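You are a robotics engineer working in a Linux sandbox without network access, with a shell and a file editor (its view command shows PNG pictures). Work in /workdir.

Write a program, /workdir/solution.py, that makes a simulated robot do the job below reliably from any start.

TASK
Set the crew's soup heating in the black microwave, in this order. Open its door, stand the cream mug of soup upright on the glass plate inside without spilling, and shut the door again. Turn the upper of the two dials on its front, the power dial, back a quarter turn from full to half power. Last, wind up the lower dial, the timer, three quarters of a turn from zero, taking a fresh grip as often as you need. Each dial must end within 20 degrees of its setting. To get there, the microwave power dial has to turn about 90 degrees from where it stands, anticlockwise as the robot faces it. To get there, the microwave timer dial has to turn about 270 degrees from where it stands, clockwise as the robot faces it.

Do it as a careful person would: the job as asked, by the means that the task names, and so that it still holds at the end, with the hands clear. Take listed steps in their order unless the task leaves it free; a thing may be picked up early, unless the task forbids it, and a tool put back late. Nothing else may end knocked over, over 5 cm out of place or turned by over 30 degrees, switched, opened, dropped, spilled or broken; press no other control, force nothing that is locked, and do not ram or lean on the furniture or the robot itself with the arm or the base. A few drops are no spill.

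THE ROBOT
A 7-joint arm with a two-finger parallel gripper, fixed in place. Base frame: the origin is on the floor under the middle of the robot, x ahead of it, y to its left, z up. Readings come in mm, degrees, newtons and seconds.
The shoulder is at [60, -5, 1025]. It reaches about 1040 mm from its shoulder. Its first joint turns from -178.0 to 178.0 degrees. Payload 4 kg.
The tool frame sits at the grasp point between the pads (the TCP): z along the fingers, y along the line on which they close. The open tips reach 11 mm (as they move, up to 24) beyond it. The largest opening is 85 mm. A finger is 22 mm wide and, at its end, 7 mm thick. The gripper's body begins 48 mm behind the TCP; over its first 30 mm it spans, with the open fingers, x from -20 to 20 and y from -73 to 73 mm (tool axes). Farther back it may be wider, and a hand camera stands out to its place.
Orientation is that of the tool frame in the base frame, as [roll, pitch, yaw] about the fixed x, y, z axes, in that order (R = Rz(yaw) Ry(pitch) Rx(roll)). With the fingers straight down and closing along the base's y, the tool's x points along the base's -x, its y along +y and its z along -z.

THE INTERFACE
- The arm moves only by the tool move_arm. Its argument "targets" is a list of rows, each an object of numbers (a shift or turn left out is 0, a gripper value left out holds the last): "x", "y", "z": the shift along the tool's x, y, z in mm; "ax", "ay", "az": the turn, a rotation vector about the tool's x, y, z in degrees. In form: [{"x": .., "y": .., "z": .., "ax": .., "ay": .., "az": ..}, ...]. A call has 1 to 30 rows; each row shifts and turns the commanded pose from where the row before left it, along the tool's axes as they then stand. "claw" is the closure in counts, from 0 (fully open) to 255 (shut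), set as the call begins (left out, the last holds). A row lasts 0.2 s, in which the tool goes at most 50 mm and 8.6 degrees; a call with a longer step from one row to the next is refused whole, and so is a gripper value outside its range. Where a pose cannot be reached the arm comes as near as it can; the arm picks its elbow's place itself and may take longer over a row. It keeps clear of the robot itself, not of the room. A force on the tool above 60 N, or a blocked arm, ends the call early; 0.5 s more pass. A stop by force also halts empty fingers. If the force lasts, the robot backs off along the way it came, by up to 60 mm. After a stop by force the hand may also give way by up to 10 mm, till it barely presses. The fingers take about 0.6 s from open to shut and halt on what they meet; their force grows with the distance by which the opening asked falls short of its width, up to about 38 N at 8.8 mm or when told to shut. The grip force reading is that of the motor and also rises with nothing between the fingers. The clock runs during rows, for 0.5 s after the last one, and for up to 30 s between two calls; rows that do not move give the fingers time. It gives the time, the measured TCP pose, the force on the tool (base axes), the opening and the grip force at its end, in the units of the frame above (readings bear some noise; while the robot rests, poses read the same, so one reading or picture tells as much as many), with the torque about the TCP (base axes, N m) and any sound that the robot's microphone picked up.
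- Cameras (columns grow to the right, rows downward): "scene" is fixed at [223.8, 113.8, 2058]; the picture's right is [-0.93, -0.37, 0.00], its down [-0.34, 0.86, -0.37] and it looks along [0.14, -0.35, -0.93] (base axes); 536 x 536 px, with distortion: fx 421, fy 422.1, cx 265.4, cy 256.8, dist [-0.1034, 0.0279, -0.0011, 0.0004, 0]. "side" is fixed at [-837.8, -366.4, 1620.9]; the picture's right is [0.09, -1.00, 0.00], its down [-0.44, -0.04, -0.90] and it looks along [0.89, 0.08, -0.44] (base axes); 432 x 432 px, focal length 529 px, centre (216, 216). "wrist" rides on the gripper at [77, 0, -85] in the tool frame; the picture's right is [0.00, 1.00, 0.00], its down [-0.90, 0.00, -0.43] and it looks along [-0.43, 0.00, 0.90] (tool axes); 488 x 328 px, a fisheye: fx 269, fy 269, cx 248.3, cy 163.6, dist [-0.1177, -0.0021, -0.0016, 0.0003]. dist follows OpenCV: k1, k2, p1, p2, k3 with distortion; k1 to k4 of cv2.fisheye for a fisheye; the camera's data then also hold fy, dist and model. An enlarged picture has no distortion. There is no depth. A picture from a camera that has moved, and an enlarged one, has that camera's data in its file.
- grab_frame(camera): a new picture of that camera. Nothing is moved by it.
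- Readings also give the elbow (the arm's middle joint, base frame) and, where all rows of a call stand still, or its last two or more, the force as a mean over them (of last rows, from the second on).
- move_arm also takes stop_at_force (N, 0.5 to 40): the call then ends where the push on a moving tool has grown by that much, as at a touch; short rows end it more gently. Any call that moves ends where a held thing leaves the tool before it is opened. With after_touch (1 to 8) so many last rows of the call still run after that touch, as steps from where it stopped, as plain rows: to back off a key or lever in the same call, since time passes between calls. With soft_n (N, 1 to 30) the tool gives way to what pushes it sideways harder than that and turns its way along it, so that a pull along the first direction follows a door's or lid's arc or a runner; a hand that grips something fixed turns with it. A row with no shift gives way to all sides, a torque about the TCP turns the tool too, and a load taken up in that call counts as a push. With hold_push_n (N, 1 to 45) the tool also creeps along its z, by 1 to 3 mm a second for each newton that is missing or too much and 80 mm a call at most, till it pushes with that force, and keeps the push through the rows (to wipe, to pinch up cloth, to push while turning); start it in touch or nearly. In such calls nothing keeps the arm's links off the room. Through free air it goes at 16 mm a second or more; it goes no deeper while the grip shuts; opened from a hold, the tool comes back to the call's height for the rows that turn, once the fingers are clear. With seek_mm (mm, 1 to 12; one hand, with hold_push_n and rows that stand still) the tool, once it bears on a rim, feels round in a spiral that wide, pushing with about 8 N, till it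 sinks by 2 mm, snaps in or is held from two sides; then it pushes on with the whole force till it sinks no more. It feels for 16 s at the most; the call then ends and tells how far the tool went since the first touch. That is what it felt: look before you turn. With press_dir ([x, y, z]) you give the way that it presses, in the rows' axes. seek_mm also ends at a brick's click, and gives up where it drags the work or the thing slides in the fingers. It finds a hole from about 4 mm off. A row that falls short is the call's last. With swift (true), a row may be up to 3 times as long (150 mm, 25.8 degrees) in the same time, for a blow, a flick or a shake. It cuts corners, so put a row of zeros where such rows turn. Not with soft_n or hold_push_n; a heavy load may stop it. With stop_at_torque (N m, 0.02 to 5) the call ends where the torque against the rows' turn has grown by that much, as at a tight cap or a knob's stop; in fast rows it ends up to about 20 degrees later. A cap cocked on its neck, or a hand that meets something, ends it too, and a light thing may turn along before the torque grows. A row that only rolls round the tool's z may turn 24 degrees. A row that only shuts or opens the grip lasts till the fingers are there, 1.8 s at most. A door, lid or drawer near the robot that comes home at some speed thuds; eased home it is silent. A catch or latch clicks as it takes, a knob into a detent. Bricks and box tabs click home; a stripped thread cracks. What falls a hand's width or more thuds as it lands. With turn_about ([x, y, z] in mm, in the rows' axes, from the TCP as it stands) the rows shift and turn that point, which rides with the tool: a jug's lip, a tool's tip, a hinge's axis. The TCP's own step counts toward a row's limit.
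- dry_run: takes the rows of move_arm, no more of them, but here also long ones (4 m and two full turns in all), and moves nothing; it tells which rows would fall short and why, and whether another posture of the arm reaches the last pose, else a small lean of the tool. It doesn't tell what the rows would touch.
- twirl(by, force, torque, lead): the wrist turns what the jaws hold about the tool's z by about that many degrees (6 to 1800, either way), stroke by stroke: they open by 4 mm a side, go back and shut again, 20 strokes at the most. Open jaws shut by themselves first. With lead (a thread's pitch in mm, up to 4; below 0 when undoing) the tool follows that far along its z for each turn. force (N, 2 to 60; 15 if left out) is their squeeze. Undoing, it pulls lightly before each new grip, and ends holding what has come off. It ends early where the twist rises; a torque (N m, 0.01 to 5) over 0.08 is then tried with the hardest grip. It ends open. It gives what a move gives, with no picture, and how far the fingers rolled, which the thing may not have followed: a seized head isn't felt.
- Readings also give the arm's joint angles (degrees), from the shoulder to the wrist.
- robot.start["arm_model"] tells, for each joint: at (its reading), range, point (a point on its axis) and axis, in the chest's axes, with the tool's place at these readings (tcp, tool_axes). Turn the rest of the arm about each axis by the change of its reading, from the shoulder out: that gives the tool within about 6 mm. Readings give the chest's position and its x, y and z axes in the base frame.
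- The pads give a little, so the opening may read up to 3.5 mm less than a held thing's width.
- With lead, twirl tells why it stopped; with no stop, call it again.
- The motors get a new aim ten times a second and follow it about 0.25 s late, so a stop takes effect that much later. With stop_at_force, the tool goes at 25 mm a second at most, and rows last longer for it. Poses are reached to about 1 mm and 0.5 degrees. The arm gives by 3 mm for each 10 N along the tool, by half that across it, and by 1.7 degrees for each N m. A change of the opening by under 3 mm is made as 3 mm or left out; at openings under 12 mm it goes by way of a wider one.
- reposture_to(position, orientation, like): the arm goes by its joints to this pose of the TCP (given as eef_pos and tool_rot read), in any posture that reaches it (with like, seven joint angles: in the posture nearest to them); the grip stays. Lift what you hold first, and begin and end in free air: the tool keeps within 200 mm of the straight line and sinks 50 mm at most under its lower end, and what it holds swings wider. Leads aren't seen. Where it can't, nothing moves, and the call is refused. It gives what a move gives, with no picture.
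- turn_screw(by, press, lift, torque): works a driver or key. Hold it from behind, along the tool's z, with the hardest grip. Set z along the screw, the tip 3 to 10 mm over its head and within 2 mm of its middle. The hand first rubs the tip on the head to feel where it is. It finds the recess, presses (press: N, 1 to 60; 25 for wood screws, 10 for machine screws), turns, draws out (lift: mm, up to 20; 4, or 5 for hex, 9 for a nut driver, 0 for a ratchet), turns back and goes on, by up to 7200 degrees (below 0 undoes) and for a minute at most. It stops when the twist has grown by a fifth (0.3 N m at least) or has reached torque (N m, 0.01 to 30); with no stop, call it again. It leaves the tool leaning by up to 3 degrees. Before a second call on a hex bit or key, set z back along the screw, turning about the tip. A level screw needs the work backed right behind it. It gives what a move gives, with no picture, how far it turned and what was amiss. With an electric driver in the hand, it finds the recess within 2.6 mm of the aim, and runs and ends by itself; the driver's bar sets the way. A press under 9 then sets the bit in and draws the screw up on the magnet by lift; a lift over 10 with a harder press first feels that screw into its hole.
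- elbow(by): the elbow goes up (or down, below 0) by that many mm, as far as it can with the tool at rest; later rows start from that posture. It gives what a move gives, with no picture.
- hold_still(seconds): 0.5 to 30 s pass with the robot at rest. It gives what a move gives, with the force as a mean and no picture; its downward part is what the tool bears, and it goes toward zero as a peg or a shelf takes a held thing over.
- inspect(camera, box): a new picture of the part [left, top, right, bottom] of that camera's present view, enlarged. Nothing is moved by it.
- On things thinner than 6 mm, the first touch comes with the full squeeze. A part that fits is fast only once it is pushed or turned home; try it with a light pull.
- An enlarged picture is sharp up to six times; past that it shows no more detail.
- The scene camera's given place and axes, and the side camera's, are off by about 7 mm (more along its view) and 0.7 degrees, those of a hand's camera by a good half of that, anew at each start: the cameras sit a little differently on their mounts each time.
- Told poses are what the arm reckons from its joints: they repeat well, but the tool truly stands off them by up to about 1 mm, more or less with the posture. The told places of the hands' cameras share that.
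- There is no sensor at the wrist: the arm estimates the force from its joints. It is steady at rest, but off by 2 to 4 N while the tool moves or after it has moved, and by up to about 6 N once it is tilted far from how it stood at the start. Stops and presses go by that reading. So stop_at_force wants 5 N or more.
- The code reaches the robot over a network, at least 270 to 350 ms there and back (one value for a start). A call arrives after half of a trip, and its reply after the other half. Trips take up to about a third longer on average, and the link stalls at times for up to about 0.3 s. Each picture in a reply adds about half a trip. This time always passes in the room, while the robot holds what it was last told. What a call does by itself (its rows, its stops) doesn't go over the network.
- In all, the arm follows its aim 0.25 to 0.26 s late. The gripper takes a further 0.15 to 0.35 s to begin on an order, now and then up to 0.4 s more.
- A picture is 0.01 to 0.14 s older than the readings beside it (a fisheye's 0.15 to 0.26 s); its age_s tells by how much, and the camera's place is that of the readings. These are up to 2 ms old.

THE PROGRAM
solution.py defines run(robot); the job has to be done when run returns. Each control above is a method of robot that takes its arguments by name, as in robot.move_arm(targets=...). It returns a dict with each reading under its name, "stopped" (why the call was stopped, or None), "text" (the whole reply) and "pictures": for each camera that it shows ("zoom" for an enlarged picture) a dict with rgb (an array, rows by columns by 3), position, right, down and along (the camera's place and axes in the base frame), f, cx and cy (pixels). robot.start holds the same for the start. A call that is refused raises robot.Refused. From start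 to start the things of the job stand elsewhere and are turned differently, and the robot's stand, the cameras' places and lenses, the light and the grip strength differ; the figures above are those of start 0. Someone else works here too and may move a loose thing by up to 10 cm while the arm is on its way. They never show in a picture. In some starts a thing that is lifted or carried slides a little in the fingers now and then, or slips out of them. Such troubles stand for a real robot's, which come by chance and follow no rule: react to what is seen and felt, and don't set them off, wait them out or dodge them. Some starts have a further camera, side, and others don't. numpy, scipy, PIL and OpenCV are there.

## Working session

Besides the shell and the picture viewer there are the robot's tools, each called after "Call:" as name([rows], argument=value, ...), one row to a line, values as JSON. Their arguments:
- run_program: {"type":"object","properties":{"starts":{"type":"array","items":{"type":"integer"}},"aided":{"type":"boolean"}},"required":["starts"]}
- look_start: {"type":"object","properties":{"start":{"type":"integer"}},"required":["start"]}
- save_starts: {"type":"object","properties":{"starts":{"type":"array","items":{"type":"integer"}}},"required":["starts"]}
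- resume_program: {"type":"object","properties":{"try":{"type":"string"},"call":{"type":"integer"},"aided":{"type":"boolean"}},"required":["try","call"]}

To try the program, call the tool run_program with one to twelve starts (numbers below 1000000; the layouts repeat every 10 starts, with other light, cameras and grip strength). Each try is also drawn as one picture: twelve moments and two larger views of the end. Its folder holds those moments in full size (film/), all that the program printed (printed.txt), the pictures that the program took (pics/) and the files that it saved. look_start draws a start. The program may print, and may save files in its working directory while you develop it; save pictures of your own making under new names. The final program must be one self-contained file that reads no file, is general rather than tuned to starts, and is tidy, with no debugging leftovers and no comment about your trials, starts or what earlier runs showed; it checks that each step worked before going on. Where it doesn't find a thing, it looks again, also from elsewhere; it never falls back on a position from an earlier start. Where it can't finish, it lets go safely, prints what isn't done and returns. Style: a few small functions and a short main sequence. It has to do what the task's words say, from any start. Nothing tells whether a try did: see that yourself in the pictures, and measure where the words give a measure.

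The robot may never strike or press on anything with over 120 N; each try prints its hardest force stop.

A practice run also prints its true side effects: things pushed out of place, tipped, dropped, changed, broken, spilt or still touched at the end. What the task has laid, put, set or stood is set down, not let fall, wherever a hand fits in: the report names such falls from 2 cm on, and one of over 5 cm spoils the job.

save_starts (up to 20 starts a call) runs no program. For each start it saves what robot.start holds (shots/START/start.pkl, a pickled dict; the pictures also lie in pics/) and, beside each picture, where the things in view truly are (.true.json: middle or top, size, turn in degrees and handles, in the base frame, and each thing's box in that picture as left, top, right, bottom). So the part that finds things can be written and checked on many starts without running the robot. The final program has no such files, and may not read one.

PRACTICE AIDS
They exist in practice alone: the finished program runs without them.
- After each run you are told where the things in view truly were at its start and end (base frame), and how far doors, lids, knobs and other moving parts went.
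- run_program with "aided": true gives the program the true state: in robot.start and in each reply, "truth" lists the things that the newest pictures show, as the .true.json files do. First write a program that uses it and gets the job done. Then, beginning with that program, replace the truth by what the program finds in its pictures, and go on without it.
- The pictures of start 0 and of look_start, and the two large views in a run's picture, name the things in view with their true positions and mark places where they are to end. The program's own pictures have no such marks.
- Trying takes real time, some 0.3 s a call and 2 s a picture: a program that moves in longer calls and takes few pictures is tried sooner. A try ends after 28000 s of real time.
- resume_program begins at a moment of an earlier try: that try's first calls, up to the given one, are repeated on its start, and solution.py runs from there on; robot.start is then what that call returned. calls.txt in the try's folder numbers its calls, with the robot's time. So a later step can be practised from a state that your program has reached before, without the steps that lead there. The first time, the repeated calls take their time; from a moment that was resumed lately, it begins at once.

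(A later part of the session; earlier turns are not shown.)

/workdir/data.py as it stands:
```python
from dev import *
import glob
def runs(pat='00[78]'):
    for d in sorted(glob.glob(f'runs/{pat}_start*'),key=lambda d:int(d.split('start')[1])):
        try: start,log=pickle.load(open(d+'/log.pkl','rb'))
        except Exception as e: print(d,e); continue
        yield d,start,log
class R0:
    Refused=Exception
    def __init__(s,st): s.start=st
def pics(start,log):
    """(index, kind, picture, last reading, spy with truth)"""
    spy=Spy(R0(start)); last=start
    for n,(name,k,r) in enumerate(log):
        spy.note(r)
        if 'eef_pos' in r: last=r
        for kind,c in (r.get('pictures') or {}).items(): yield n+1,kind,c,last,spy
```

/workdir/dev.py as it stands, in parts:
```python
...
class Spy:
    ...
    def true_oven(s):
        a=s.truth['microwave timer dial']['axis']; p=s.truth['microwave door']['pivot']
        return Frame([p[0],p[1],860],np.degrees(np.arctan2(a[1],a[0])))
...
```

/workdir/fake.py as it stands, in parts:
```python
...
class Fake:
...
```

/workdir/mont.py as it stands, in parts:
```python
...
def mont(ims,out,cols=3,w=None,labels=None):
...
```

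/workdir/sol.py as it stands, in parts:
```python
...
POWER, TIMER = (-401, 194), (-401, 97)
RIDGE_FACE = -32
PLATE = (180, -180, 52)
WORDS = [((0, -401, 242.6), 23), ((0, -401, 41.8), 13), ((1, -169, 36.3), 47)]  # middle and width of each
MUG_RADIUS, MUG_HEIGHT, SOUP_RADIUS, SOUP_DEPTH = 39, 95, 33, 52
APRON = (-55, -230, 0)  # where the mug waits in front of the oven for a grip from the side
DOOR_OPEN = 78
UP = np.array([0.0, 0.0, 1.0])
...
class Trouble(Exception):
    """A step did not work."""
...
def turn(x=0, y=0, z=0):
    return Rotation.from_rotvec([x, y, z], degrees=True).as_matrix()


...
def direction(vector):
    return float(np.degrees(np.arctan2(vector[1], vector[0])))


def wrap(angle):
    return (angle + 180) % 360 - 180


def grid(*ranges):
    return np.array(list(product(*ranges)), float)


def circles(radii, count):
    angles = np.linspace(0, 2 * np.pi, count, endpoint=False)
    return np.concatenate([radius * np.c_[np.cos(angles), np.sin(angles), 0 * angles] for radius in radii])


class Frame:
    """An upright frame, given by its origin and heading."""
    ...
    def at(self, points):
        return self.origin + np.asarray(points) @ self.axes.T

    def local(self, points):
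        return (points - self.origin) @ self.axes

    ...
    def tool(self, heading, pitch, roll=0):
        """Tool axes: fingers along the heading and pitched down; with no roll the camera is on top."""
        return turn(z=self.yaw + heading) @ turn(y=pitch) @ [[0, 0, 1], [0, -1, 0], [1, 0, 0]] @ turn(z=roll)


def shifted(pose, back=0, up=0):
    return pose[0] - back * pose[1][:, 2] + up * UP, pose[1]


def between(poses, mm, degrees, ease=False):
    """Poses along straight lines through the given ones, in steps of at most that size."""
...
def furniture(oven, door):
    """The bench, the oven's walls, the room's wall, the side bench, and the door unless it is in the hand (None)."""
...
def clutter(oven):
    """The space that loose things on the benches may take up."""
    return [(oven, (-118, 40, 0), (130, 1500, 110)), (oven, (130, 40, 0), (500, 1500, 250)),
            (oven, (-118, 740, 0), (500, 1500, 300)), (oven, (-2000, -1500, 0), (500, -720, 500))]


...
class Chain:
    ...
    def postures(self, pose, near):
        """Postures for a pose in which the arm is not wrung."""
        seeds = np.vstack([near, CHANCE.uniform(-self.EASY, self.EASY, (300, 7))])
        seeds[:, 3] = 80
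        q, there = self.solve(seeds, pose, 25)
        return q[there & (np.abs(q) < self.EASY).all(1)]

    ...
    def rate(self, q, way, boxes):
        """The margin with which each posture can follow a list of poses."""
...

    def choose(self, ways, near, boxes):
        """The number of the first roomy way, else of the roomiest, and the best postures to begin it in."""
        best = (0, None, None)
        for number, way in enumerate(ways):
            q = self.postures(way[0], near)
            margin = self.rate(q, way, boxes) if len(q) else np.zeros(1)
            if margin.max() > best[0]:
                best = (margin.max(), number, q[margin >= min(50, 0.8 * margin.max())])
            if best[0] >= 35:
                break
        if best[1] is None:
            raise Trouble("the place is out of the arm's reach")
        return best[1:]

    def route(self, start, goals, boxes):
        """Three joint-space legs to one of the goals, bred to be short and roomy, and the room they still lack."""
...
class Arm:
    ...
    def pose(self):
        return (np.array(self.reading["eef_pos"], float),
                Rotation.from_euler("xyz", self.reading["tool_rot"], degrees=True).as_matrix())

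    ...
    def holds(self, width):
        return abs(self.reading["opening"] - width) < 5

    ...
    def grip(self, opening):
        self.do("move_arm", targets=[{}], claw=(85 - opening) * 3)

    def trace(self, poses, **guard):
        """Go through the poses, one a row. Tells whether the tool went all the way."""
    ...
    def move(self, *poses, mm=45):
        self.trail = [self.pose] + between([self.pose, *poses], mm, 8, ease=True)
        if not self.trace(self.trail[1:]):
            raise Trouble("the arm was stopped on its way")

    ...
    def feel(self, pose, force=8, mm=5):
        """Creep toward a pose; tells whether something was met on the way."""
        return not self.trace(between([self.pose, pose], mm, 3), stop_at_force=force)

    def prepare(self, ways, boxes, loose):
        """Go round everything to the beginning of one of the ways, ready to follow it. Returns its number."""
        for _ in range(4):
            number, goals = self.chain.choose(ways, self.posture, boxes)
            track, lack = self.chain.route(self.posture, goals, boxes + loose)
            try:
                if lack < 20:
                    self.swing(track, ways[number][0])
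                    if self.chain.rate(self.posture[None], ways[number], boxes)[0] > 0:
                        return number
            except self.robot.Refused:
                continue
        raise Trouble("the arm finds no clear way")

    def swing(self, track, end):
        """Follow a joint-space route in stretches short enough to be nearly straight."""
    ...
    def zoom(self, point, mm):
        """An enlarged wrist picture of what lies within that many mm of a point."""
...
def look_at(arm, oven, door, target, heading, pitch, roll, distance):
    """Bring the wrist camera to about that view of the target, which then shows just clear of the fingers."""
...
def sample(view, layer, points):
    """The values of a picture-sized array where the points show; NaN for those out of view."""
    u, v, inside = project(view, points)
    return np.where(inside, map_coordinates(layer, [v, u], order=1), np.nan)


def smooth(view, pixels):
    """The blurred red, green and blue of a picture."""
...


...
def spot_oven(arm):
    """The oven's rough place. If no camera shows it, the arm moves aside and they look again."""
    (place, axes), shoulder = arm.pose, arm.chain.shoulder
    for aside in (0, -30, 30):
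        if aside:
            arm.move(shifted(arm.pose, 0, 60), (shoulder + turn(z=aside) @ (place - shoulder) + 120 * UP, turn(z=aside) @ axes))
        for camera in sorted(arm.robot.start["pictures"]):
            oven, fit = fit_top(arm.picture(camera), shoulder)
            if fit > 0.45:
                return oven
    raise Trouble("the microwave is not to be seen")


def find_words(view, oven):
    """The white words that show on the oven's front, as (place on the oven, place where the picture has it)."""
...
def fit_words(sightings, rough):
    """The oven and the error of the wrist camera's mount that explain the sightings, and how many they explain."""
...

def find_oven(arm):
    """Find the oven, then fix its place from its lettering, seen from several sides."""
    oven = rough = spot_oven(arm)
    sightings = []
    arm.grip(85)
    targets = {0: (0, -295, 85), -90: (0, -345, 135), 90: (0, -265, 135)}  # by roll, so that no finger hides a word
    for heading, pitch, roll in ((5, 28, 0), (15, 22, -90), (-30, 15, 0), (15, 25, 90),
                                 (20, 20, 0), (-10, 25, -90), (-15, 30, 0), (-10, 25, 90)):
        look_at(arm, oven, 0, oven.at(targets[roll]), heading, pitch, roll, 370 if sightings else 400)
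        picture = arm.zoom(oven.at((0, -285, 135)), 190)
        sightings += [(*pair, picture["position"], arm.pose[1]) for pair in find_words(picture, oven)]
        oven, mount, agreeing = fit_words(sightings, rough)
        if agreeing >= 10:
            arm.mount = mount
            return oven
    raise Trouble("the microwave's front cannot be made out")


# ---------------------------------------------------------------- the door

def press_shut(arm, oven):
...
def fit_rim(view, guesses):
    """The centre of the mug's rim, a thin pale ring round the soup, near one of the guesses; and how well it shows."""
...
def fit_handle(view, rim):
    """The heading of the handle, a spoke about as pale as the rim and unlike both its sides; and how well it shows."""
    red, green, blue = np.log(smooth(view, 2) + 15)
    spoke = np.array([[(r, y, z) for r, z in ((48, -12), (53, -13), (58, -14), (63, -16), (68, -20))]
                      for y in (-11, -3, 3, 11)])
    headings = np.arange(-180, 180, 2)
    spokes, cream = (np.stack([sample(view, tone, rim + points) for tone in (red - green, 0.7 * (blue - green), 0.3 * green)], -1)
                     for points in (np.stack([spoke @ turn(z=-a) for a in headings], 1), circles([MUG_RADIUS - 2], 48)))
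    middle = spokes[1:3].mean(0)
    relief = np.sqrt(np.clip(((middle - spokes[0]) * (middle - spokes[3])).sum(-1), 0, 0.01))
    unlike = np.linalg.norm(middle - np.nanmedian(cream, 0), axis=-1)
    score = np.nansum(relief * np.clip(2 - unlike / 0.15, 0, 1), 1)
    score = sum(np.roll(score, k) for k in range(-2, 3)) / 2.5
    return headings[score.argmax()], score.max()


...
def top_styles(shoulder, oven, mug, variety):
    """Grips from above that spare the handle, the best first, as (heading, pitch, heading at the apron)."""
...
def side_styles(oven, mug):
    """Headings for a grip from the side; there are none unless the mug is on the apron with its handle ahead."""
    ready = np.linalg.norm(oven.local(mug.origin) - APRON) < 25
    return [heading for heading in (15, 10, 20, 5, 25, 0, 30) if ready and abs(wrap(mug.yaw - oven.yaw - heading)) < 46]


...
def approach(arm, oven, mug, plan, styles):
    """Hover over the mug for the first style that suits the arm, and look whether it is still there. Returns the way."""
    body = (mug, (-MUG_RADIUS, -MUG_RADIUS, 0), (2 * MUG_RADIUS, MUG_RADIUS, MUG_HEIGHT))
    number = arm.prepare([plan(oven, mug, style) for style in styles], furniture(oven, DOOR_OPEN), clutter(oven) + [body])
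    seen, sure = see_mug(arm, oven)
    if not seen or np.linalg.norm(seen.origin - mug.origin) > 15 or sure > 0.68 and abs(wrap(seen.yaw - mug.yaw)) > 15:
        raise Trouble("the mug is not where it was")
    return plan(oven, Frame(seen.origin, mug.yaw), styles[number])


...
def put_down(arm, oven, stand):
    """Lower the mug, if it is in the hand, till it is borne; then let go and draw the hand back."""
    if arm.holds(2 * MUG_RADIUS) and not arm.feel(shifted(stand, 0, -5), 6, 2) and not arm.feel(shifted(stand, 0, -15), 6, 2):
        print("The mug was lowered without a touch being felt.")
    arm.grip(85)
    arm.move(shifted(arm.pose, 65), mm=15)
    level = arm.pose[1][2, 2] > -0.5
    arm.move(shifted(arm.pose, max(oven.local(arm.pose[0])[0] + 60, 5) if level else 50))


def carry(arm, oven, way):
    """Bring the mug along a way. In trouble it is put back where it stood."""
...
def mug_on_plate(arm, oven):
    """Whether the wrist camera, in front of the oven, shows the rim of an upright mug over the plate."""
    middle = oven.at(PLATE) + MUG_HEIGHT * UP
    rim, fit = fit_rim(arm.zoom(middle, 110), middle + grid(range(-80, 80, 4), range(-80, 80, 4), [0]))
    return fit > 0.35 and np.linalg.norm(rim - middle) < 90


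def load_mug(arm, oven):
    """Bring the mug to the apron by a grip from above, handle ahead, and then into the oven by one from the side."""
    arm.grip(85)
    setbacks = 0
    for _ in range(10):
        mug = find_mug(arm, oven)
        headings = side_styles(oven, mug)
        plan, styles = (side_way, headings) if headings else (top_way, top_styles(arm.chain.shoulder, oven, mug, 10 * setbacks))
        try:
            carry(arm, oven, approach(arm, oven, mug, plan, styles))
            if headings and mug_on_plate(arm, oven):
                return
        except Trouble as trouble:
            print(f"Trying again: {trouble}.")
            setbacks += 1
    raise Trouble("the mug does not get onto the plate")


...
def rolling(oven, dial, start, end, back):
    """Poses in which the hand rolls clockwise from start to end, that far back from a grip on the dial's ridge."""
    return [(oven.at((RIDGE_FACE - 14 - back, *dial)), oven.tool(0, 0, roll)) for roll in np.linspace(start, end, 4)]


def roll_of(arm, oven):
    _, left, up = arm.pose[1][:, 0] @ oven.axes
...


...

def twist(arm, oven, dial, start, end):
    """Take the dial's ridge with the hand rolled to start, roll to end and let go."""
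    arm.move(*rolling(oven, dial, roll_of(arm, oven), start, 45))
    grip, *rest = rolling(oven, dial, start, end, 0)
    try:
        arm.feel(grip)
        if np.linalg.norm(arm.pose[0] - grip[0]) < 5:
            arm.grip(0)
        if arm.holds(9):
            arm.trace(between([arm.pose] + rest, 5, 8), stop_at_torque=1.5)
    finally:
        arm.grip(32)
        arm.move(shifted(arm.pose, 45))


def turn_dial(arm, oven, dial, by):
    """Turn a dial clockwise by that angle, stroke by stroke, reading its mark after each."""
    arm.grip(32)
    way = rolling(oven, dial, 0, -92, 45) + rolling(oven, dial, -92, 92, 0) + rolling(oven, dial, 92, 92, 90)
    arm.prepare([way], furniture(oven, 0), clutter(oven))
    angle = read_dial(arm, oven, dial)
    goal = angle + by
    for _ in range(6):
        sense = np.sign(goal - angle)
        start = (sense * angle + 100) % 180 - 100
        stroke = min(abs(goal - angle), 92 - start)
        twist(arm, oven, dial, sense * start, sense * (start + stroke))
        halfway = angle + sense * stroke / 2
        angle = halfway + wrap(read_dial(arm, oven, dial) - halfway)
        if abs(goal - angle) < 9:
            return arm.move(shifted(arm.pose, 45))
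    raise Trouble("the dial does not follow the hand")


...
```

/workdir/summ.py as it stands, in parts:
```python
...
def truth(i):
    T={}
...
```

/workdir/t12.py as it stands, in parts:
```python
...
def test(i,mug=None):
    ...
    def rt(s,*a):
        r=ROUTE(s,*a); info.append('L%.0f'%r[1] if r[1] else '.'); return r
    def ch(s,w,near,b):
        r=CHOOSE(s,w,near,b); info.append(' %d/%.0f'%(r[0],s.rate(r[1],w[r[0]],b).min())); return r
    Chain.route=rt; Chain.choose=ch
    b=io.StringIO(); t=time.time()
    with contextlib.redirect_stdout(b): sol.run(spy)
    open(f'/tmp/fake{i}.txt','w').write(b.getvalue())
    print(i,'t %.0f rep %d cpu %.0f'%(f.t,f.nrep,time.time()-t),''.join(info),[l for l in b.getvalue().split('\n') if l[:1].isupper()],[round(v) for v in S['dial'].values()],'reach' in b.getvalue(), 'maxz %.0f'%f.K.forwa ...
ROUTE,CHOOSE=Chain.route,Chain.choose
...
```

```bash
cd /workdir && cat mont.py; python - <<'E'
import glob,cv2
from mont import mont
ims=[]
for s in (33,31,36):
    f=sorted(glob.glob(f'runs/010_start{s}/pics/*zoom.png'))[:4]; ims+=[cv2.imread(x) for x in f]
mont(ims,'v/w.png',4,380)
E
```

```text
import sys, cv2, numpy as np
def mont(ims,out,cols=3,w=None,labels=None):
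    ims=[cv2.imread(i) if isinstance(i,str) else i for i in ims]
    if w: ims=[cv2.resize(i,(w,int(i.shape[0]*w/i.shape[1])),interpolation=cv2.INTER_AREA if w<i.shape[1] else cv2.INTER_CUBIC) for i in ims]
    W=max(i.shape[1] for i in ims); rows=[]
    for k in range(0,len(ims),cols):
        r=ims[k:k+cols]; H=max(i.shape[0] for i in r)
        r=[cv2.copyMakeBorder(i,0,H-i.shape[0],0,W-i.shape[1],cv2.BORDER_CONSTANT) for i in r]
        if labels:
            for j,i in enumerate(r): cv2.putText(i,str(labels[k+j]),(4,16),0,.55,(0,255,255),2)
        r+=[r[0]*0]*(cols-len(r)); rows.append(np.hstack(r))
    cv2.imwrite(out,np.vstack(rows))
if __name__=='__main__':
    out,cols,w=sys.argv[1],int(sys.argv[2]),int(sys.argv[3])
    mont(sys.argv[4:],out,cols,w or None,[f.split('/')[-1][:-4] for f in sys.argv[4:]])
```

View /workdir/v/w.png

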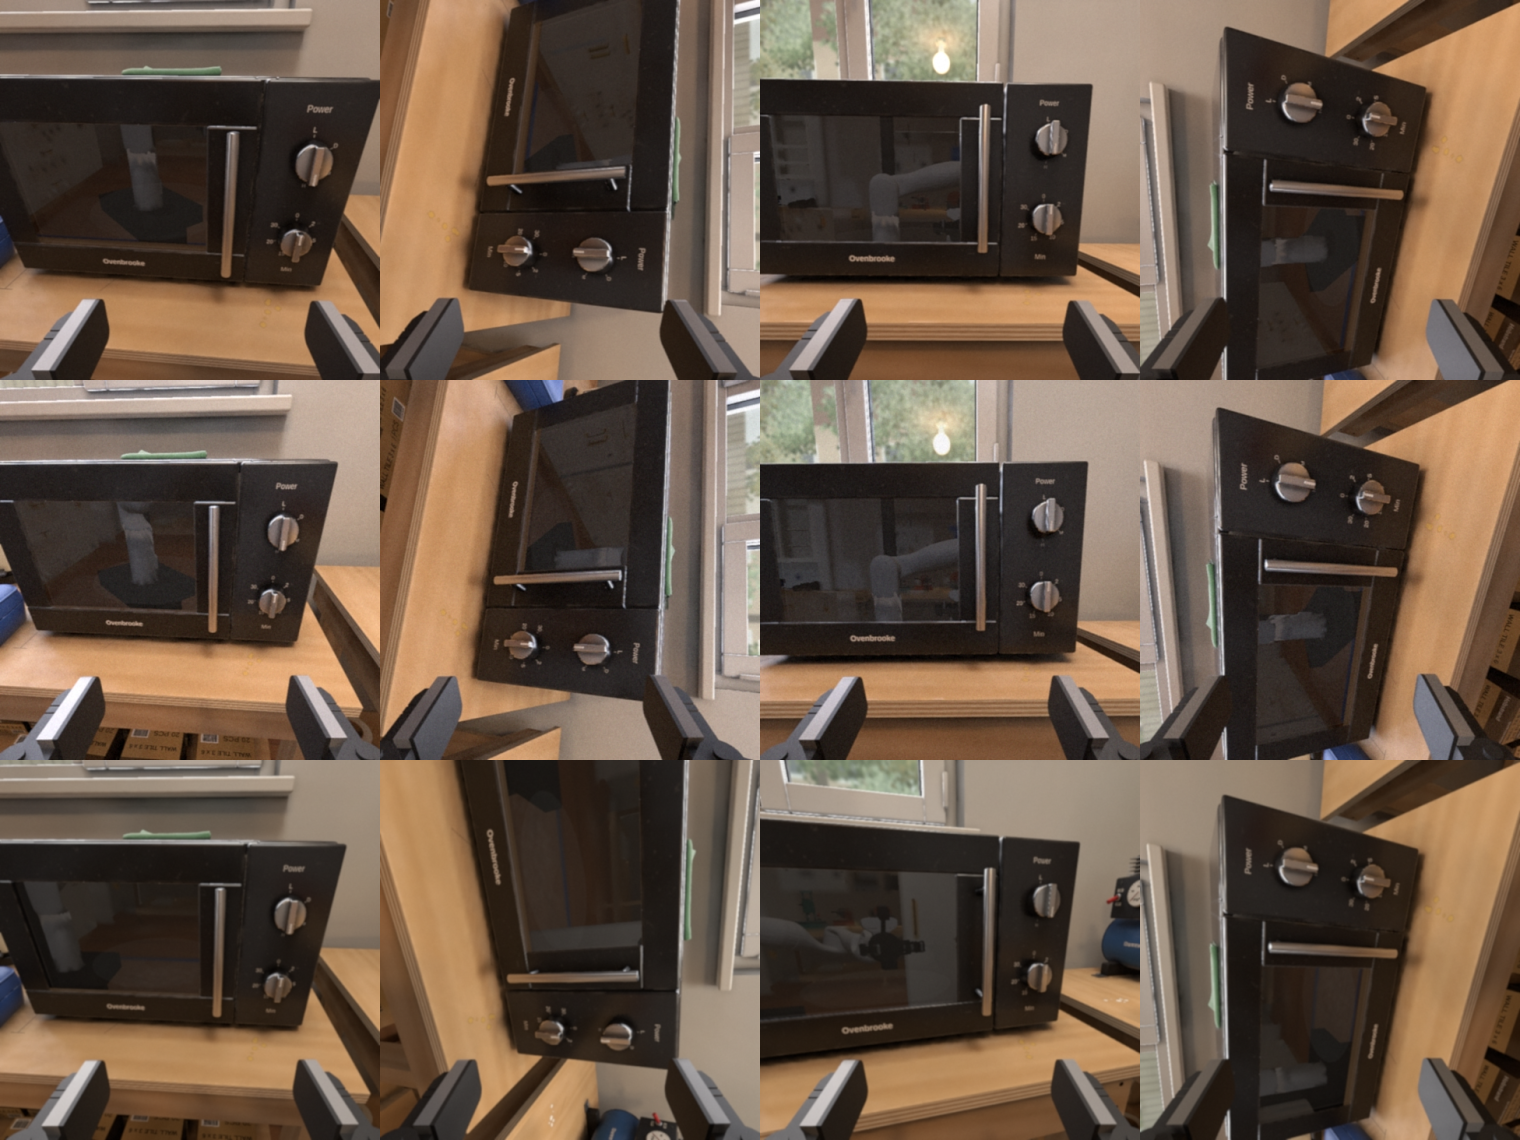

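```bash
cd /workdir && export OMP_NUM_THREADS=1 && python - <<'E'
s=open('sol.py').read()
def rep(a,b):
    global s
    assert s.count(a)==1,(s.count(a),a)
    s=s.replace(a,b)
a=s.index('def find_oven(arm):'); b=s.index('# ---------------------------------------------------------------- the door')
s=s[:a]+'''def find_oven(arm):
    """Find the oven, then fix its place from its lettering, seen from several sides."""
    oven = rough = spot_oven(arm)
    middle = (0, -285, 135)
    targets = {0: (0, -295, 90), -90: (0, -345, 135), 90: (0, -265, 135)}  # by roll, so that no finger hides a word
    outward, views = direction(oven.at(middle) - arm.chain.shoulder) - oven.yaw, []
    arm.grip(85)
    for aside, pitch, roll, distance in ((48, 28, 0, 400), (16, 24, -90, 370), (42, 12, 0, 340), (55, 26, 90, 370),
                                         (55, 22, 0, 360), (28, 15, -90, 370), (38, 30, 0, 350), (62, 20, 90, 360)):
        look_at(arm, oven, 0, oven.at(targets[roll]), outward + aside, pitch, roll, distance)
        views.append((arm.zoom(oven.at(middle), 190), arm.pose[1]))
        sightings = [(*pair, view["position"], tool) for view, tool in views for pair in find_words(view, oven)]
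        oven, mount, agreeing = fit_words(sightings, rough)
        if agreeing >= 11:
            arm.mount = mount
            return oven
    raise Trouble("the microwave's front cannot be made out")


'''+s[b:]
rep('''    def choose(self, ways, near, boxes):
        """The number of the first roomy way, else of the roomiest, and the best postures to begin it in."""
        best = (0, None, None)
        for number, way in enumerate(ways):
            q = self.postures(way[0], near)
''','''    def choose(self, ways, near, boxes, shunned):
        """The number of the first roomy way, else of the roomiest, and the best postures to begin it in."""
        best = (0, None, None)
        for number, way in enumerate(ways):
            q = self.postures(way[0], near)
            for posture in shunned:
                q = q[np.abs(q - posture).max(1) > 20]
''')
rep('''        for _ in range(4):
            number, goals = self.chain.choose(ways, self.posture, boxes)
            track, lack = self.chain.route(self.posture, goals, boxes + loose)
            try:
                if lack < 20:
                    self.swing(track, ways[number][0])
                    if self.chain.rate(self.posture[None], ways[number], boxes)[0] > 0:
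                        return number
            except self.robot.Refused:
                continue
''','''        refused = []
        for _ in range(6):
            number, goals = self.chain.choose(ways, self.posture, boxes, refused)
            track, lack = self.chain.route(self.posture, goals, boxes + loose)
            try:
                if lack < 20:
                    self.swing(track, ways[number][0])
                    if self.chain.rate(self.posture[None], ways[number], boxes)[0] > 0:
                        return number
            except self.robot.Refused:
                refused.append(track[-1])
''')
rep('''    rim, fit = fit_rim(arm.zoom(middle, 110), middle + grid(range(-80, 80, 4), range(-80, 80, 4), [0]))
    return fit > 0.35 and np.linalg.norm(rim - middle) < 90
''','''    for up in (35, 50):
        arm.move(shifted(arm.pose, 0, up))
        rim, fit = fit_rim(arm.zoom(middle, 110), middle + grid(range(-80, 80, 4), range(-80, 80, 4), [0]))
        if fit > 0.32 and np.linalg.norm(rim - middle) < 90:
            return True
    return False
''')
open('sol.py','w').write(s)
s=open('t12.py').read()
s=s.replace("def ch(s,w,near,b):","def ch(s,w,near,b,sh):").replace("CHOOSE(s,w,near,b)","CHOOSE(s,w,near,b,sh)").replace("'maxz %.0f'","'q4 %.0f'%np.array(f.track)[:,3].max(),'maxz %.0f'")
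open('t12.py','w').write(s)
E
cat > t37.py <<'E'
from data import *
from fake import Fake
for d,start,log in runs('010'):
    true=Spy(Fake(int(d.split('start')[1])%10)).true_oven(); V=[]; last=start
    for n,k,r in log:
        if 'eef_pos' in r: last=r
        if n=='inspect' and len(V)<4: V.append((r['pictures']['zoom'],Rotation.from_euler('xyz',last['tool_rot'],degrees=True).as_matrix()))
    if len(V)<4: continue
    out=[]
    for off in ((0,0,0),(50,0,0),(-50,0,0),(30,30,2),(-30,30,-2),(30,-30,-2),(-35,-35,3)):
        oven=rough=Frame(true.at((*off[:2],0)),true.yaw+off[2])
        for k in range(1,5):
            S=[(*p,v['position'],t) for v,t in V[:k] for p in find_words(v,oven)]
            oven,m,ag=fit_words(S,rough)
        out.append('%d %s'%(ag,true.local(oven.at((0,-401,150)))-[0,-401,150]))
    print(d[-2:],*out,sep=' | ')
E
python t37.py & python t12.py 0 1 2 3 4 5 6 7 8 9; wait
```

```text
0 t 214 rep 24 cpu 8  0/52. 0/50. 0/48. 0/51. 0/35. 0/51. 0/29. 0/38. 0/43. 0/23. 0/23. ['The soup is heating.'] [90, 270] False q4 130 maxz 1398
1 t 255 rep 31 cpu 17  0/53. 0/50. 0/48. 0/55. 0/35. 0/51. 0/41. 0/32. 0/36. 0/21. 0/23. ['The soup is heating.'] [90, 270] False q4 133 maxz 1273
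31 | 12 [ 1.9 -0.1 -1.7] | 12 [ 1.8 -0.1 -1.6] | 12 [ 1.8 -0.1 -1.6] | 12 [ 2.  -0.1 -1.7] | 12 [ 1.7 -0.1 -1.6] | 12 [ 1.9 -0.1 -1.8] | 12 [ 1.8 -0.2 -1.6]
33 | 12 [-1.5 -0.7  0.4] | 12 [-1.8 -0.7  0.6] | 12 [-1.4 -0.7  0.3] | 12 [-1.3 -0.7  0.2] | 12 [-1.5 -0.7  0.4] | 12 [-1.6 -0.7  0.5] | 12 [-1.5 -0.7  0.4]
35 | 12 [ 0.5 -0.7 -0.7] | 12 [ 0.5 -0.7 -0.7] | 12 [ 0.5 -0.7 -0.6] | 12 [ 0.5 -0.6 -0.7] | 12 [ 0.4 -0.7 -0.7] | 12 [ 0.4 -0.6 -0.7] | 12 [ 0.5 -0.7 -0.6]
36 | 12 [-5.   2.1  3.2] | 12 [-4.6  1.9  2.8] | 12 [-5.   2.   3.1] | 12 [-4.6  2.   2.9] | 12 [-5.1  2.   3.2] | 12 [-4.5  1.9  2.7] | 11 [-5.4  2.   3.4]
38 | 12 [-1.6 -0.6  0.2] | 12 [-2.  -0.7  0.3] | 12 [-1.6 -0.6  0.3] | 12 [-1.7 -0.7  0.2] | 12 [-1.6 -0.6  0.2] | 12 [-1.8 -0.7  0.2] | 12 [-1.6 -0.6  0.3]
2 t 232 rep 28 cpu 14  0/51. 0/54. 0/52. 0/50. 0/37. 6/36. 3/35. 0/32. 0/37. 0/24. 0/20. ['The soup is heating.'] [90, 270] False q4 119 maxz 1441
3 t 248 rep 27 cpu 10  0/50. 0/50. 0/48. 0/51. 0/36. 0/56. 0/28. 0/32. 0/35. 0/24. 0/23. ['The soup is heating.'] [90, 270] False q4 133 maxz 1379
4 t 270 rep 30 cpu 18  0/53. 0/51. 0/41. 0/54. 0/38. 0/57. 18/45. 0/33. 0/35. 0/37. 0/21. 0/25. ['The soup is heating.'] [90, 270] False q4 130 maxz 1416
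5 t 230 rep 28 cpu 14  0/51. 0/52. 0/53. 0/53. 0/35. 0/51. 3/44. 0/31. 0/37. 0/25. 0/22. ['The soup is heating.'] [90, 270] False q4 123 maxz 1299
6 t 234 rep 29 cpu 13  0/51. 0/52. 0/55. 0/50. 0/35. 0/50. 1/31. 0/32. 0/35. 0/21. 0/22. ['The soup is heating.'] [90, 270] False q4 119 maxz 1260
7 t 214 rep 24 cpu 9  0/50. 0/53. 0/43. 0/53. 0/35. 0/53. 5/44. 0/31. 0/39. 0/23. 0/25. ['The soup is heating.'] [90, 270] False q4 130 maxz 1331
8 t 219 rep 24 cpu 14  0/51. 0/51. 0/53. 0/51. 0/36. 0/52. 3/43. 0/32. 0/39. 0/24. 0/25. ['The soup is heating.'] [90, 270] False q4 116 maxz 1460
9 t 279 rep 33 cpu 13  0/52. 0/50. 0/48. 0/53. 0/39. 0/51. 5/31. 0/31. 0/36. 0/43. 0/25. 0/22. ['The soup is heating.'] [90, 270] False q4 133 maxz 1325
```

```bash
cd /workdir && export OMP_NUM_THREADS=1 && grep -n "find_\|fit_words" runs/010_start36/out.txt | cut -c1-200; cat > t38.py <<'E'
from data import *
from fake import Fake
np.set_printoptions(precision=2)
for d,start,log in runs('010'):
    f=Spy(Fake(int(d.split('start')[1])%10)); true=f.true_oven(); V=[]; last=start
    for n,k,r in log:
        if 'eef_pos' in r: last=r
        if n=='inspect' and len(V)<4: V.append((r['pictures']['zoom'],Rotation.from_euler('xyz',last['tool_rot'],degrees=True).as_matrix()))
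    if len(V)<4: continue
    S=[(*p,v['position'],t) for v,t in V for p in find_words(v,true)]
    def misses(x,oven):
        return np.array([np.cross(oven.at(word)-eye-tool@x[:3],tool@turn(*x[3:])@tool.T@(seen-eye)/np.linalg.norm(seen-eye)) for word,seen,eye,tool in S])
    x=least_squares(lambda x:np.r_[misses(x,true).ravel()/.6,x/[6,6,6,1,1,1]],np.zeros(6)).x
    oven,m,ag=fit_words(S,true)
    print(d,true.at((-25,-401,194)),'true-fixed mount',x,'rms %.2f'%np.sqrt((misses(x,true)**2).sum(1).mean()),'free',m,'rms %.2f'%np.sqrt((misses(m,oven)**2).sum(1).mean()), true.local(oven.at((0,-401,150)))-[0,-401,150],'yaw %.2f'%(oven.yaw-true.yaw), start['pictures']['wrist']['f'])
print(np.load('mounts.npy'))
E
python t38.py; grep -A12 "fit_mark" runs/010_start36/out.txt | cut -c1-200 | head -16
```

```text
6:   >> find_words [array([ 5.2, -1.3]), array([5.1, 3.7]), array([-0.3,  2.2])]
7:   >> fit_words (array([ 553.6, -224.9,  858.5]), np.float64(0.5303432046005213), np.int64(3))
12:   >> find_words [array([-8.1, -2.3]), array([-10.4,  -4.7]), array([-8.7, -3.7])]
13:   >> fit_words (array([ 557.5, -230.5,  860.9]), np.float64(-0.03444832467550843), np.int64(6))
17:   >> find_words [array([ 4.3, -1.3]), array([ 2.9, -0.8]), array([ 1.5, -2.1])]
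18:   >> fit_words (array([ 550.8, -230.1,  862.7]), np.float64(-0.19726469118538703), np.int64(9))
22:   >> find_words [array([5.4, 1.7]), array([5.3, 8.3]), array([-0.3,  6.7])]
23:   >> fit_words (array([ 548.2, -230. ,  863.1]), np.float64(0.1154273653373416), np.int64(12))
24:   >> find_oven (array([ 548.2, -230. ,  863.1]), np.float64(0.1154273653373416), [3.18, 1.56, -8.29, -0.49, 0.19, 0.2])
runs/010_start31 [ 173.77 -644.87 1054.  ] true-fixed mount [ 3.43  3.96 -3.52 -0.13 -0.3   0.35] rms 1.14 free [ 1.18  4.41 -2.22 -0.08 -0.14  0.35] rms 0.72 [ 1.86 -0.14 -1.65] yaw -0.08 269.0
runs/010_start33 [ 173.77 -644.87 1054.  ] true-fixed mount [-2.78 -0.2   4.19  0.24  0.14 -0.33] rms 0.57 free [-2.49 -0.35  2.27  0.17  0.2  -0.35] rms 0.29 [-1.78 -0.76  0.55] yaw -0.09 269.0
runs/010_start35 [ 529. -583. 1054.] true-fixed mount [ 2.73  4.   -1.31 -0.05 -0.13 -0.23] rms 0.76 free [ 1.53  4.05 -1.02 -0.09 -0.01 -0.22] rms 0.29 [ 0.51 -0.64 -0.69] yaw -0.14 269.0
runs/010_start36 [ 529. -633. 1054.] true-fixed mount [-1.55  2.86 -4.87 -0.42  0.65  0.22] rms 2.08 free [ 3.25  1.5  -8.04 -0.5   0.17  0.22] rms 0.33 [-4.81  1.99  2.97] yaw 0.05 269.0
runs/010_start38 [ 579. -583. 1054.] true-fixed mount [-2.48  3.71 -0.67  0.04 -0.41  0.24] rms 0.65 free [-2.88  3.87 -2.95  0.01 -0.29  0.21] rms 0.24 [-1.75 -0.65  0.29] yaw 0.04 269.0
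[[-0.11  1.8  -5.59 -0.21 -0.21 -0.23]
 [ 0.32 -0.55  1.49 -0.38 -0.03 -0.48]
 [ 0.77  2.22 -1.63 -0.25  0.21  0.22]
 [ 1.31 -0.18  0.8   0.35 -0.19  0.01]
 [-0.77 -2.84  0.68 -0.13 -0.11  0.54]
 [ 1.44 -1.92 -0.85 -0.07 -0.02  0.15]
 [ 0.76  3.46 -6.13  0.16  0.5   0.1 ]
 [ 4.46  0.21 -6.38 -0.21  0.11 -0.1 ]
 [-0.91 -1.28 -8.72  0.2  -0.27 -0.31]
 [-1.18  5.48  0.38  0.2  -0.56  0.07]]
   >> fit_mark 180 0.13
123 move t260 {'targets': 4} [ -90.5 -400.4  193.7] q [-91  64 -21  59 102 -73 -59] F [ 0.2 -1.2 -0.7] M [-0.07, -0.25, 0.1] op 31.7 []
124 move t262 {'targets': 9, 'stop_at_force': 8} [ -46.  -401.4  193.3] q [-86  65 -21  57 100 -70 -59] F [ 0.8 -1.8  0.1] M [-0.2, -0.06, 0.1] op 31.7 []
125 move t264 {'targets': 1, 'claw': 255} [ -45.9 -402.6  194.1] q [-86  65 -21  57 100 -70 -59] F [ 0.6 -4.   0.8] M [-0.09, 0.22, -0.12] op 8.8 ['mean force: [0.79, -3.33, 0.47]']
126 move t267 {'targets': 12, 'stop_at_torque': 1.5} [ -46.  -401.1  192.7] q [-88  66 -26  57 104 -67  31] F [ 0.  -4.3 -0.6] M [-0.04, -0.34, 0.2] op 8.8 ['heard: click']
127 move t269 {'targets': 1, 'claw': 159} [ -45.8 -400.   193.9] q [-88  66 -26  57 104 -67  31] F [ 0.8 -1.   0.5] M [-0.05, -0.03, 0.05] op 31.7 ['mean force: [0.29, -2.26, -0.65]']
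128 move t270 {'targets': 4} [ -91.  -399.5  193.8] q [-93  65 -26  60 105 -70  32] F [ 0.5 -1.3  0.2] M [0.11, -0.11, -0.07] op 31.7 []
   >> fit_mark 88 0.13
131 move t273 {'targets': 4} [-136.9 -399.6  194.5] q [-97  64 -25  62 106 -74  32] F [ 1.2 -0.4  0.3] M [0.07, -0.05, 0.01] op 31.7 []
132 move t274 {'targets': 1, 'claw': 159} [-136.5 -399.6  194.1] q [-97  64 -25  62 106 -74  32] F [ 1.  -0.3  0.4] M [0.07, -0.04, -0.01] op 31.7 ['mean force: [1.09, -0.3, 0.42]']
   >> lack 0
133 repo t280 {} [ -90.9 -401.2   96.9] q [-89  73 -18  58  99 -75 -50] F [ 0.2 -0.6  0.7] M [-0.12, -0.04, 0.0] op 31.7 []
   >> fit_mark -0 0.13
136 move t283 {'targets': 4} [ -91.1 -401.2   97.1] q [-89  72 -17  59  99 -75 -50] F [-0.4  0.7 -0.5] M [-0.09, -0.19, -0.21] op 31.7 []
137 move t286 {'targets': 10, 'stop_at_force': 8} [ -46.3 -400.9   96.6] q [-85  73 -18  56  97 -72 -51] F [-0.9 -0.5  0.3] M [-0.17, 0.1, -0.03] op 31.7 []
138 move t287 {'targets': 1, 'claw': 255} [ -45.3 -402.7   96.8] q [-85  74 -18  56  97 -72 -51] F [ 0.9 -3.4  0.1] M [-0.02, -0.05, -0.33] op 8.8 ['mean force: [0.18, -2.3, 0.21]']
```

```bash
cd /workdir && export OMP_NUM_THREADS=1 && cat > t39.py <<'E'
from data import *
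from fake import Fake
np.set_printoptions(precision=1)
for d,start,log in runs('010'):
    if d[-2:] not in('36','31'): continue
    f=Spy(Fake(int(d.split('start')[1])%10)); true=f.true_oven(); V=[]; last=start
    print(d,start['chest position'],start['chest axes'],f.start['chest position'])
    for n,k,r in log:
        if 'eef_pos' in r: last=r
        if n=='grab_frame' and 'wrist' in r['pictures']: w=r['pictures']['wrist']
        if n=='inspect' and len(V)<4:
            z=r['pictures']['zoom']; R=Rotation.from_euler('xyz',last['tool_rot'],degrees=True).as_matrix()
            V.append((z,R)); print(true.local(z['position']),(z['position']-last['eef_pos'])@R,z['position']-w['position'],z.get('age_s'),np.round(last['joint angles']),last['moment'],[ (true.local(s)-wd)[1:] for wd,s in find_words(z,true)], [ (true.local(s)-wd)[1:] for wd,s in find_words(w,true)])
    print(w['dist'],w['f'],w.get('fy'),w['cx'],w['cy'])
E
python t39.py
```

```text
runs/010_start31 [-0.0, 0.2, 1024.8] [[1.0, -0.0002, 0.0], [0.0002, 1.0, 0.0], [0.0, 0.0, 1.0]] [0.0, -0.0, 1024.7]
[-366.4 -328.9  271.3] [ 76.3  -0.8 -83.8] [ 0.  -0.1  0. ] 0.221 [ -8. -53. 114. 130. -57.  43. 142.] [0.49, 0.45, 0.41] [array([ 5.7, -1.4]), array([4.9, 0.6]), array([1.4, 0.3])] [array([ 5.7, -1. ]), array([6.2, 2.1]), array([3.5, 1.2])]
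[-326.4 -429.5  271.2] [ 76.8  -0.8 -83.9] [0.1 0.1 0.1] 0.236 [ 27. -78.  80.  65.  16.  84. 155.] [0.44, 0.48, 0.39] [array([ 1.3, -5.9]), array([ 0.2, -4.6]), array([-1.4, -4.7])] [array([ 0.5, -6.6]), array([ 0.9, -6. ]), array([-2.9, -6.1])]
[-364.9 -293.8  113.6] [ 75.8  -0.2 -84.3] [0.1 0.  0. ] 0.217 [-136.   77.   -1.  130.   97. -102.   27.] [0.27, 0.26, 0.45] [array([ 6.1, -2.8]), array([3.9, 0.1]), array([ 0.7, -1.1])] [array([ 6.4, -2.4]), array([4.4, 0.6]), array([ 2.2, -1. ])]
[-320.8 -350.4  287.9] [ 76.6   0.6 -83.9] [-0.1  0.  -0.1] 0.205 [-124.    0.    1.  134.   97.  -62. -132.] [0.27, 0.1, 0.27] [array([2.2, 3.8]), array([0.5, 7.5]), array([-4.2,  6.2])] [array([  5.5, -30.8])]
[-0.1 -0.  -0.   0. ] 269.0 269.0 248.3 163.6
runs/010_start36 [-0.0, 0.1, 1024.9] [[1.0, 0.0004, 0.0], [-0.0004, 1.0, 0.0], [0.0, 0.0, 1.0]] [0.0, 0.1, 1024.7]
[-357.6 -320.5  272. ] [ 76.1  -0.5 -84.4] [0.1 0.  0.1] 0.184 [-100.   52.   -0.   76.  -75.   96.  130.] [-0.09, 0.0, -0.36] [array([ 8. , -1.7]), array([ 7.8, -0.1]), array([ 5.9, -1.2])] [array([ 9.2, -1.4]), array([9.9, 0. ]), array([ 6.5, -0.1])]
[-328.8 -251.4  271.1] [ 76.8  -0.4 -83.9] [ 0.1  0.  -0.1] 0.186 [-121.   77.  -98.   66.   20.   68.  148.] [0.01, 0.18, -0.21] [array([ 0.6, -3.4]), array([-1.6, -3.7]), array([-1.9, -4.3])] [array([ 0.7, -3.8]), array([-1.2, -4.6]), array([-0.2, -4.7])]
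[-341.4 -200.2  180.2] [ 76.   -0.6 -84.6] [0.  0.  0.1] 0.202 [-144.  103.  -83.  116.  -11.   12.  114.] [-0.03, -0.32, -0.12] [array([ 7.6, -1. ]), array([6.3, 1.4]), array([2.9, 0.2])] [array([ 7.9, -0.6]), array([6.5, 1.8]), array([1.4, 0.7])]
[-327.8 -348.8  293. ] [ 76.5   0.9 -84.1] [0. 0. 0.] 0.193 [-131.   50.  -72.   89.  -21.   46.    5.] [-0.03, 0.04, -0.21] [array([6.6, 3.8]), array([6.5, 7.7]), array([3.1, 6.5])] [array([ 10.4, -31.5])]
[-0.1 -0.  -0.   0. ] 269.0 269.0 248.3 163.6
```

```bash
cd /workdir && export OMP_NUM_THREADS=1 && python - <<'E'
s=open('sol.py').read()
def rep(a,b):
    global s
    assert s.count(a)==1,(s.count(a),a)
    s=s.replace(a,b)
rep('''def twist(arm, oven, dial, start, end):
    """Take the dial's ridge with the hand rolled to start, roll to end and let go."""
    arm.move(*rolling(oven, dial, roll_of(arm, oven), start, 45))
    grip, *rest = rolling(oven, dial, start, end, 0)
    try:
        arm.feel(grip)
        if np.linalg.norm(arm.pose[0] - grip[0]) < 5:
            arm.grip(0)
        if arm.holds(9):
            arm.trace(between([arm.pose] + rest, 5, 8), stop_at_torque=1.5)
''','''def twist(arm, oven, dial, start, end, deeper):
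    """Take the dial's ridge with the hand rolled to start, roll to end and let go."""
    arm.move(*rolling(oven, dial, roll_of(arm, oven), start, 45))
    try:
        arm.feel(rolling(oven, dial, start, end, -deeper)[0])
        back = RIDGE_GRIP - oven.local(arm.pose[0])[0]
        if back < 6:
            arm.grip(0)
        if arm.holds(9):
            arm.trace(between([arm.pose] + rolling(oven, dial, start, end, back)[1:], 5, 8), stop_at_torque=1.5)
''')
rep("RIDGE_FACE = -32\n","RIDGE_FACE, RIDGE_GRIP = -32, -46\n")
rep("RIDGE_FACE - 14 - back","RIDGE_GRIP - back")
rep('''    """Turn a dial clockwise by that angle, stroke by stroke, reading its mark after each."""''','''    """Turn a dial clockwise by that angle, reading its mark after each stroke. Extra strokes grip deeper."""''')
rep('''    for _ in range(6):
        sense =''','''    for deeper in (0, 0, 3, 3, 6, 6):
        sense =''')
rep("sense * (start + stroke))\n","sense * (start + stroke), deeper)\n")
# long lines
rep('''    (place, axes), shoulder = arm.pose, arm.chain.shoulder
    for aside in (0, -30, 30):
        if aside:
            arm.move(shifted(arm.pose, 0, 60), (shoulder + turn(z=aside) @ (place - shoulder) + 120 * UP, turn(z=aside) @ axes))
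''','''    (place, axes), shoulder = shifted(arm.pose, 0, 120), arm.chain.shoulder
    for aside in (0, -30, 30):
        if aside:
            arm.move((place, axes), (shoulder + turn(z=aside) @ (place - shoulder), turn(z=aside) @ axes))
''')
rep('''    red, green, blue = np.log(smooth(view, 2) + 15)
    spoke =''','''    def tones(points):
        layers = (red - green, 0.7 * (blue - green), 0.3 * green)
        return np.stack([sample(view, layer, rim + points) for layer in layers], -1)

    red, green, blue = np.log(smooth(view, 2) + 15)
    spoke =''')
rep('''    spokes, cream = (np.stack([sample(view, tone, rim + points) for tone in (red - green, 0.7 * (blue - green), 0.3 * green)], -1)
                     for points in (np.stack([spoke @ turn(z=-a) for a in headings], 1), circles([MUG_RADIUS - 2], 48)))
''','''    spokes, cream = tones(np.stack([spoke @ turn(z=-a) for a in headings], 1)), tones(circles([MUG_RADIUS - 2], 48))
''')
rep('''    ready = np.linalg.norm(oven.local(mug.origin) - APRON) < 25
    return [heading for heading in (15, 10, 20, 5, 25, 0, 30) if ready and abs(wrap(mug.yaw - oven.yaw - heading)) < 46]
''','''    if np.linalg.norm(oven.local(mug.origin) - APRON) > 25:
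        return []
    return [heading for heading in (15, 10, 20, 5, 25, 0, 30) if abs(wrap(mug.yaw - oven.yaw - heading)) < 46]
''')
rep('''    """Hover over the mug for the first style that suits the arm, and look whether it is still there. Returns the way."""
    body = (mug, (-MUG_RADIUS, -MUG_RADIUS, 0), (2 * MUG_RADIUS, MUG_RADIUS, MUG_HEIGHT))
    number = arm.prepare([plan(oven, mug, style) for style in styles], furniture(oven, DOOR_OPEN), clutter(oven) + [body])
''','''    """Hover over the mug in the first style that suits the arm and see that it is still there. Returns the way."""
    body = (mug, (-MUG_RADIUS, -MUG_RADIUS, 0), (2 * MUG_RADIUS, MUG_RADIUS, MUG_HEIGHT))
    ways = [plan(oven, mug, style) for style in styles]
    number = arm.prepare(ways, furniture(oven, DOOR_OPEN), clutter(oven) + [body])
''')
rep('''    if arm.holds(2 * MUG_RADIUS) and not arm.feel(shifted(stand, 0, -5), 6, 2) and not arm.feel(shifted(stand, 0, -15), 6, 2):
''','''    if arm.holds(2 * MUG_RADIUS) and not any(arm.feel(shifted(stand, 0, -below), 6, 2) for below in (5, 15)):
''')
rep('''        plan, styles = (side_way, headings) if headings else (top_way, top_styles(arm.chain.shoulder, oven, mug, 10 * setbacks))
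        try:
            carry(arm, oven, approach(arm, oven, mug, plan, styles))
''','''        styles = headings or top_styles(arm.chain.shoulder, oven, mug, 10 * setbacks)
        try:
            carry(arm, oven, approach(arm, oven, mug, side_way if headings else top_way, styles))
''')
open('sol.py','w').write(s)
E
awk 'length>120{print FILENAME":"FNR": "length}' sol.py; python t12.py 0 2; cp dev_run.py solution.py
```

```text
0 t 214 rep 24 cpu 9  0/52. 0/50. 0/48. 0/51. 0/35. 0/51. 0/29. 0/38. 0/43. 0/23. 0/23. ['The soup is heating.'] [90, 270] False q4 130 maxz 1398
2 t 234 rep 28 cpu 17  0/51. 0/50. 0/50. 0/50. 0/36. 6/35. 3/35. 0/34. 0/36. 0/21. 0/22. ['The soup is heating.'] [90, 270] False q4 119 maxz 1449
```

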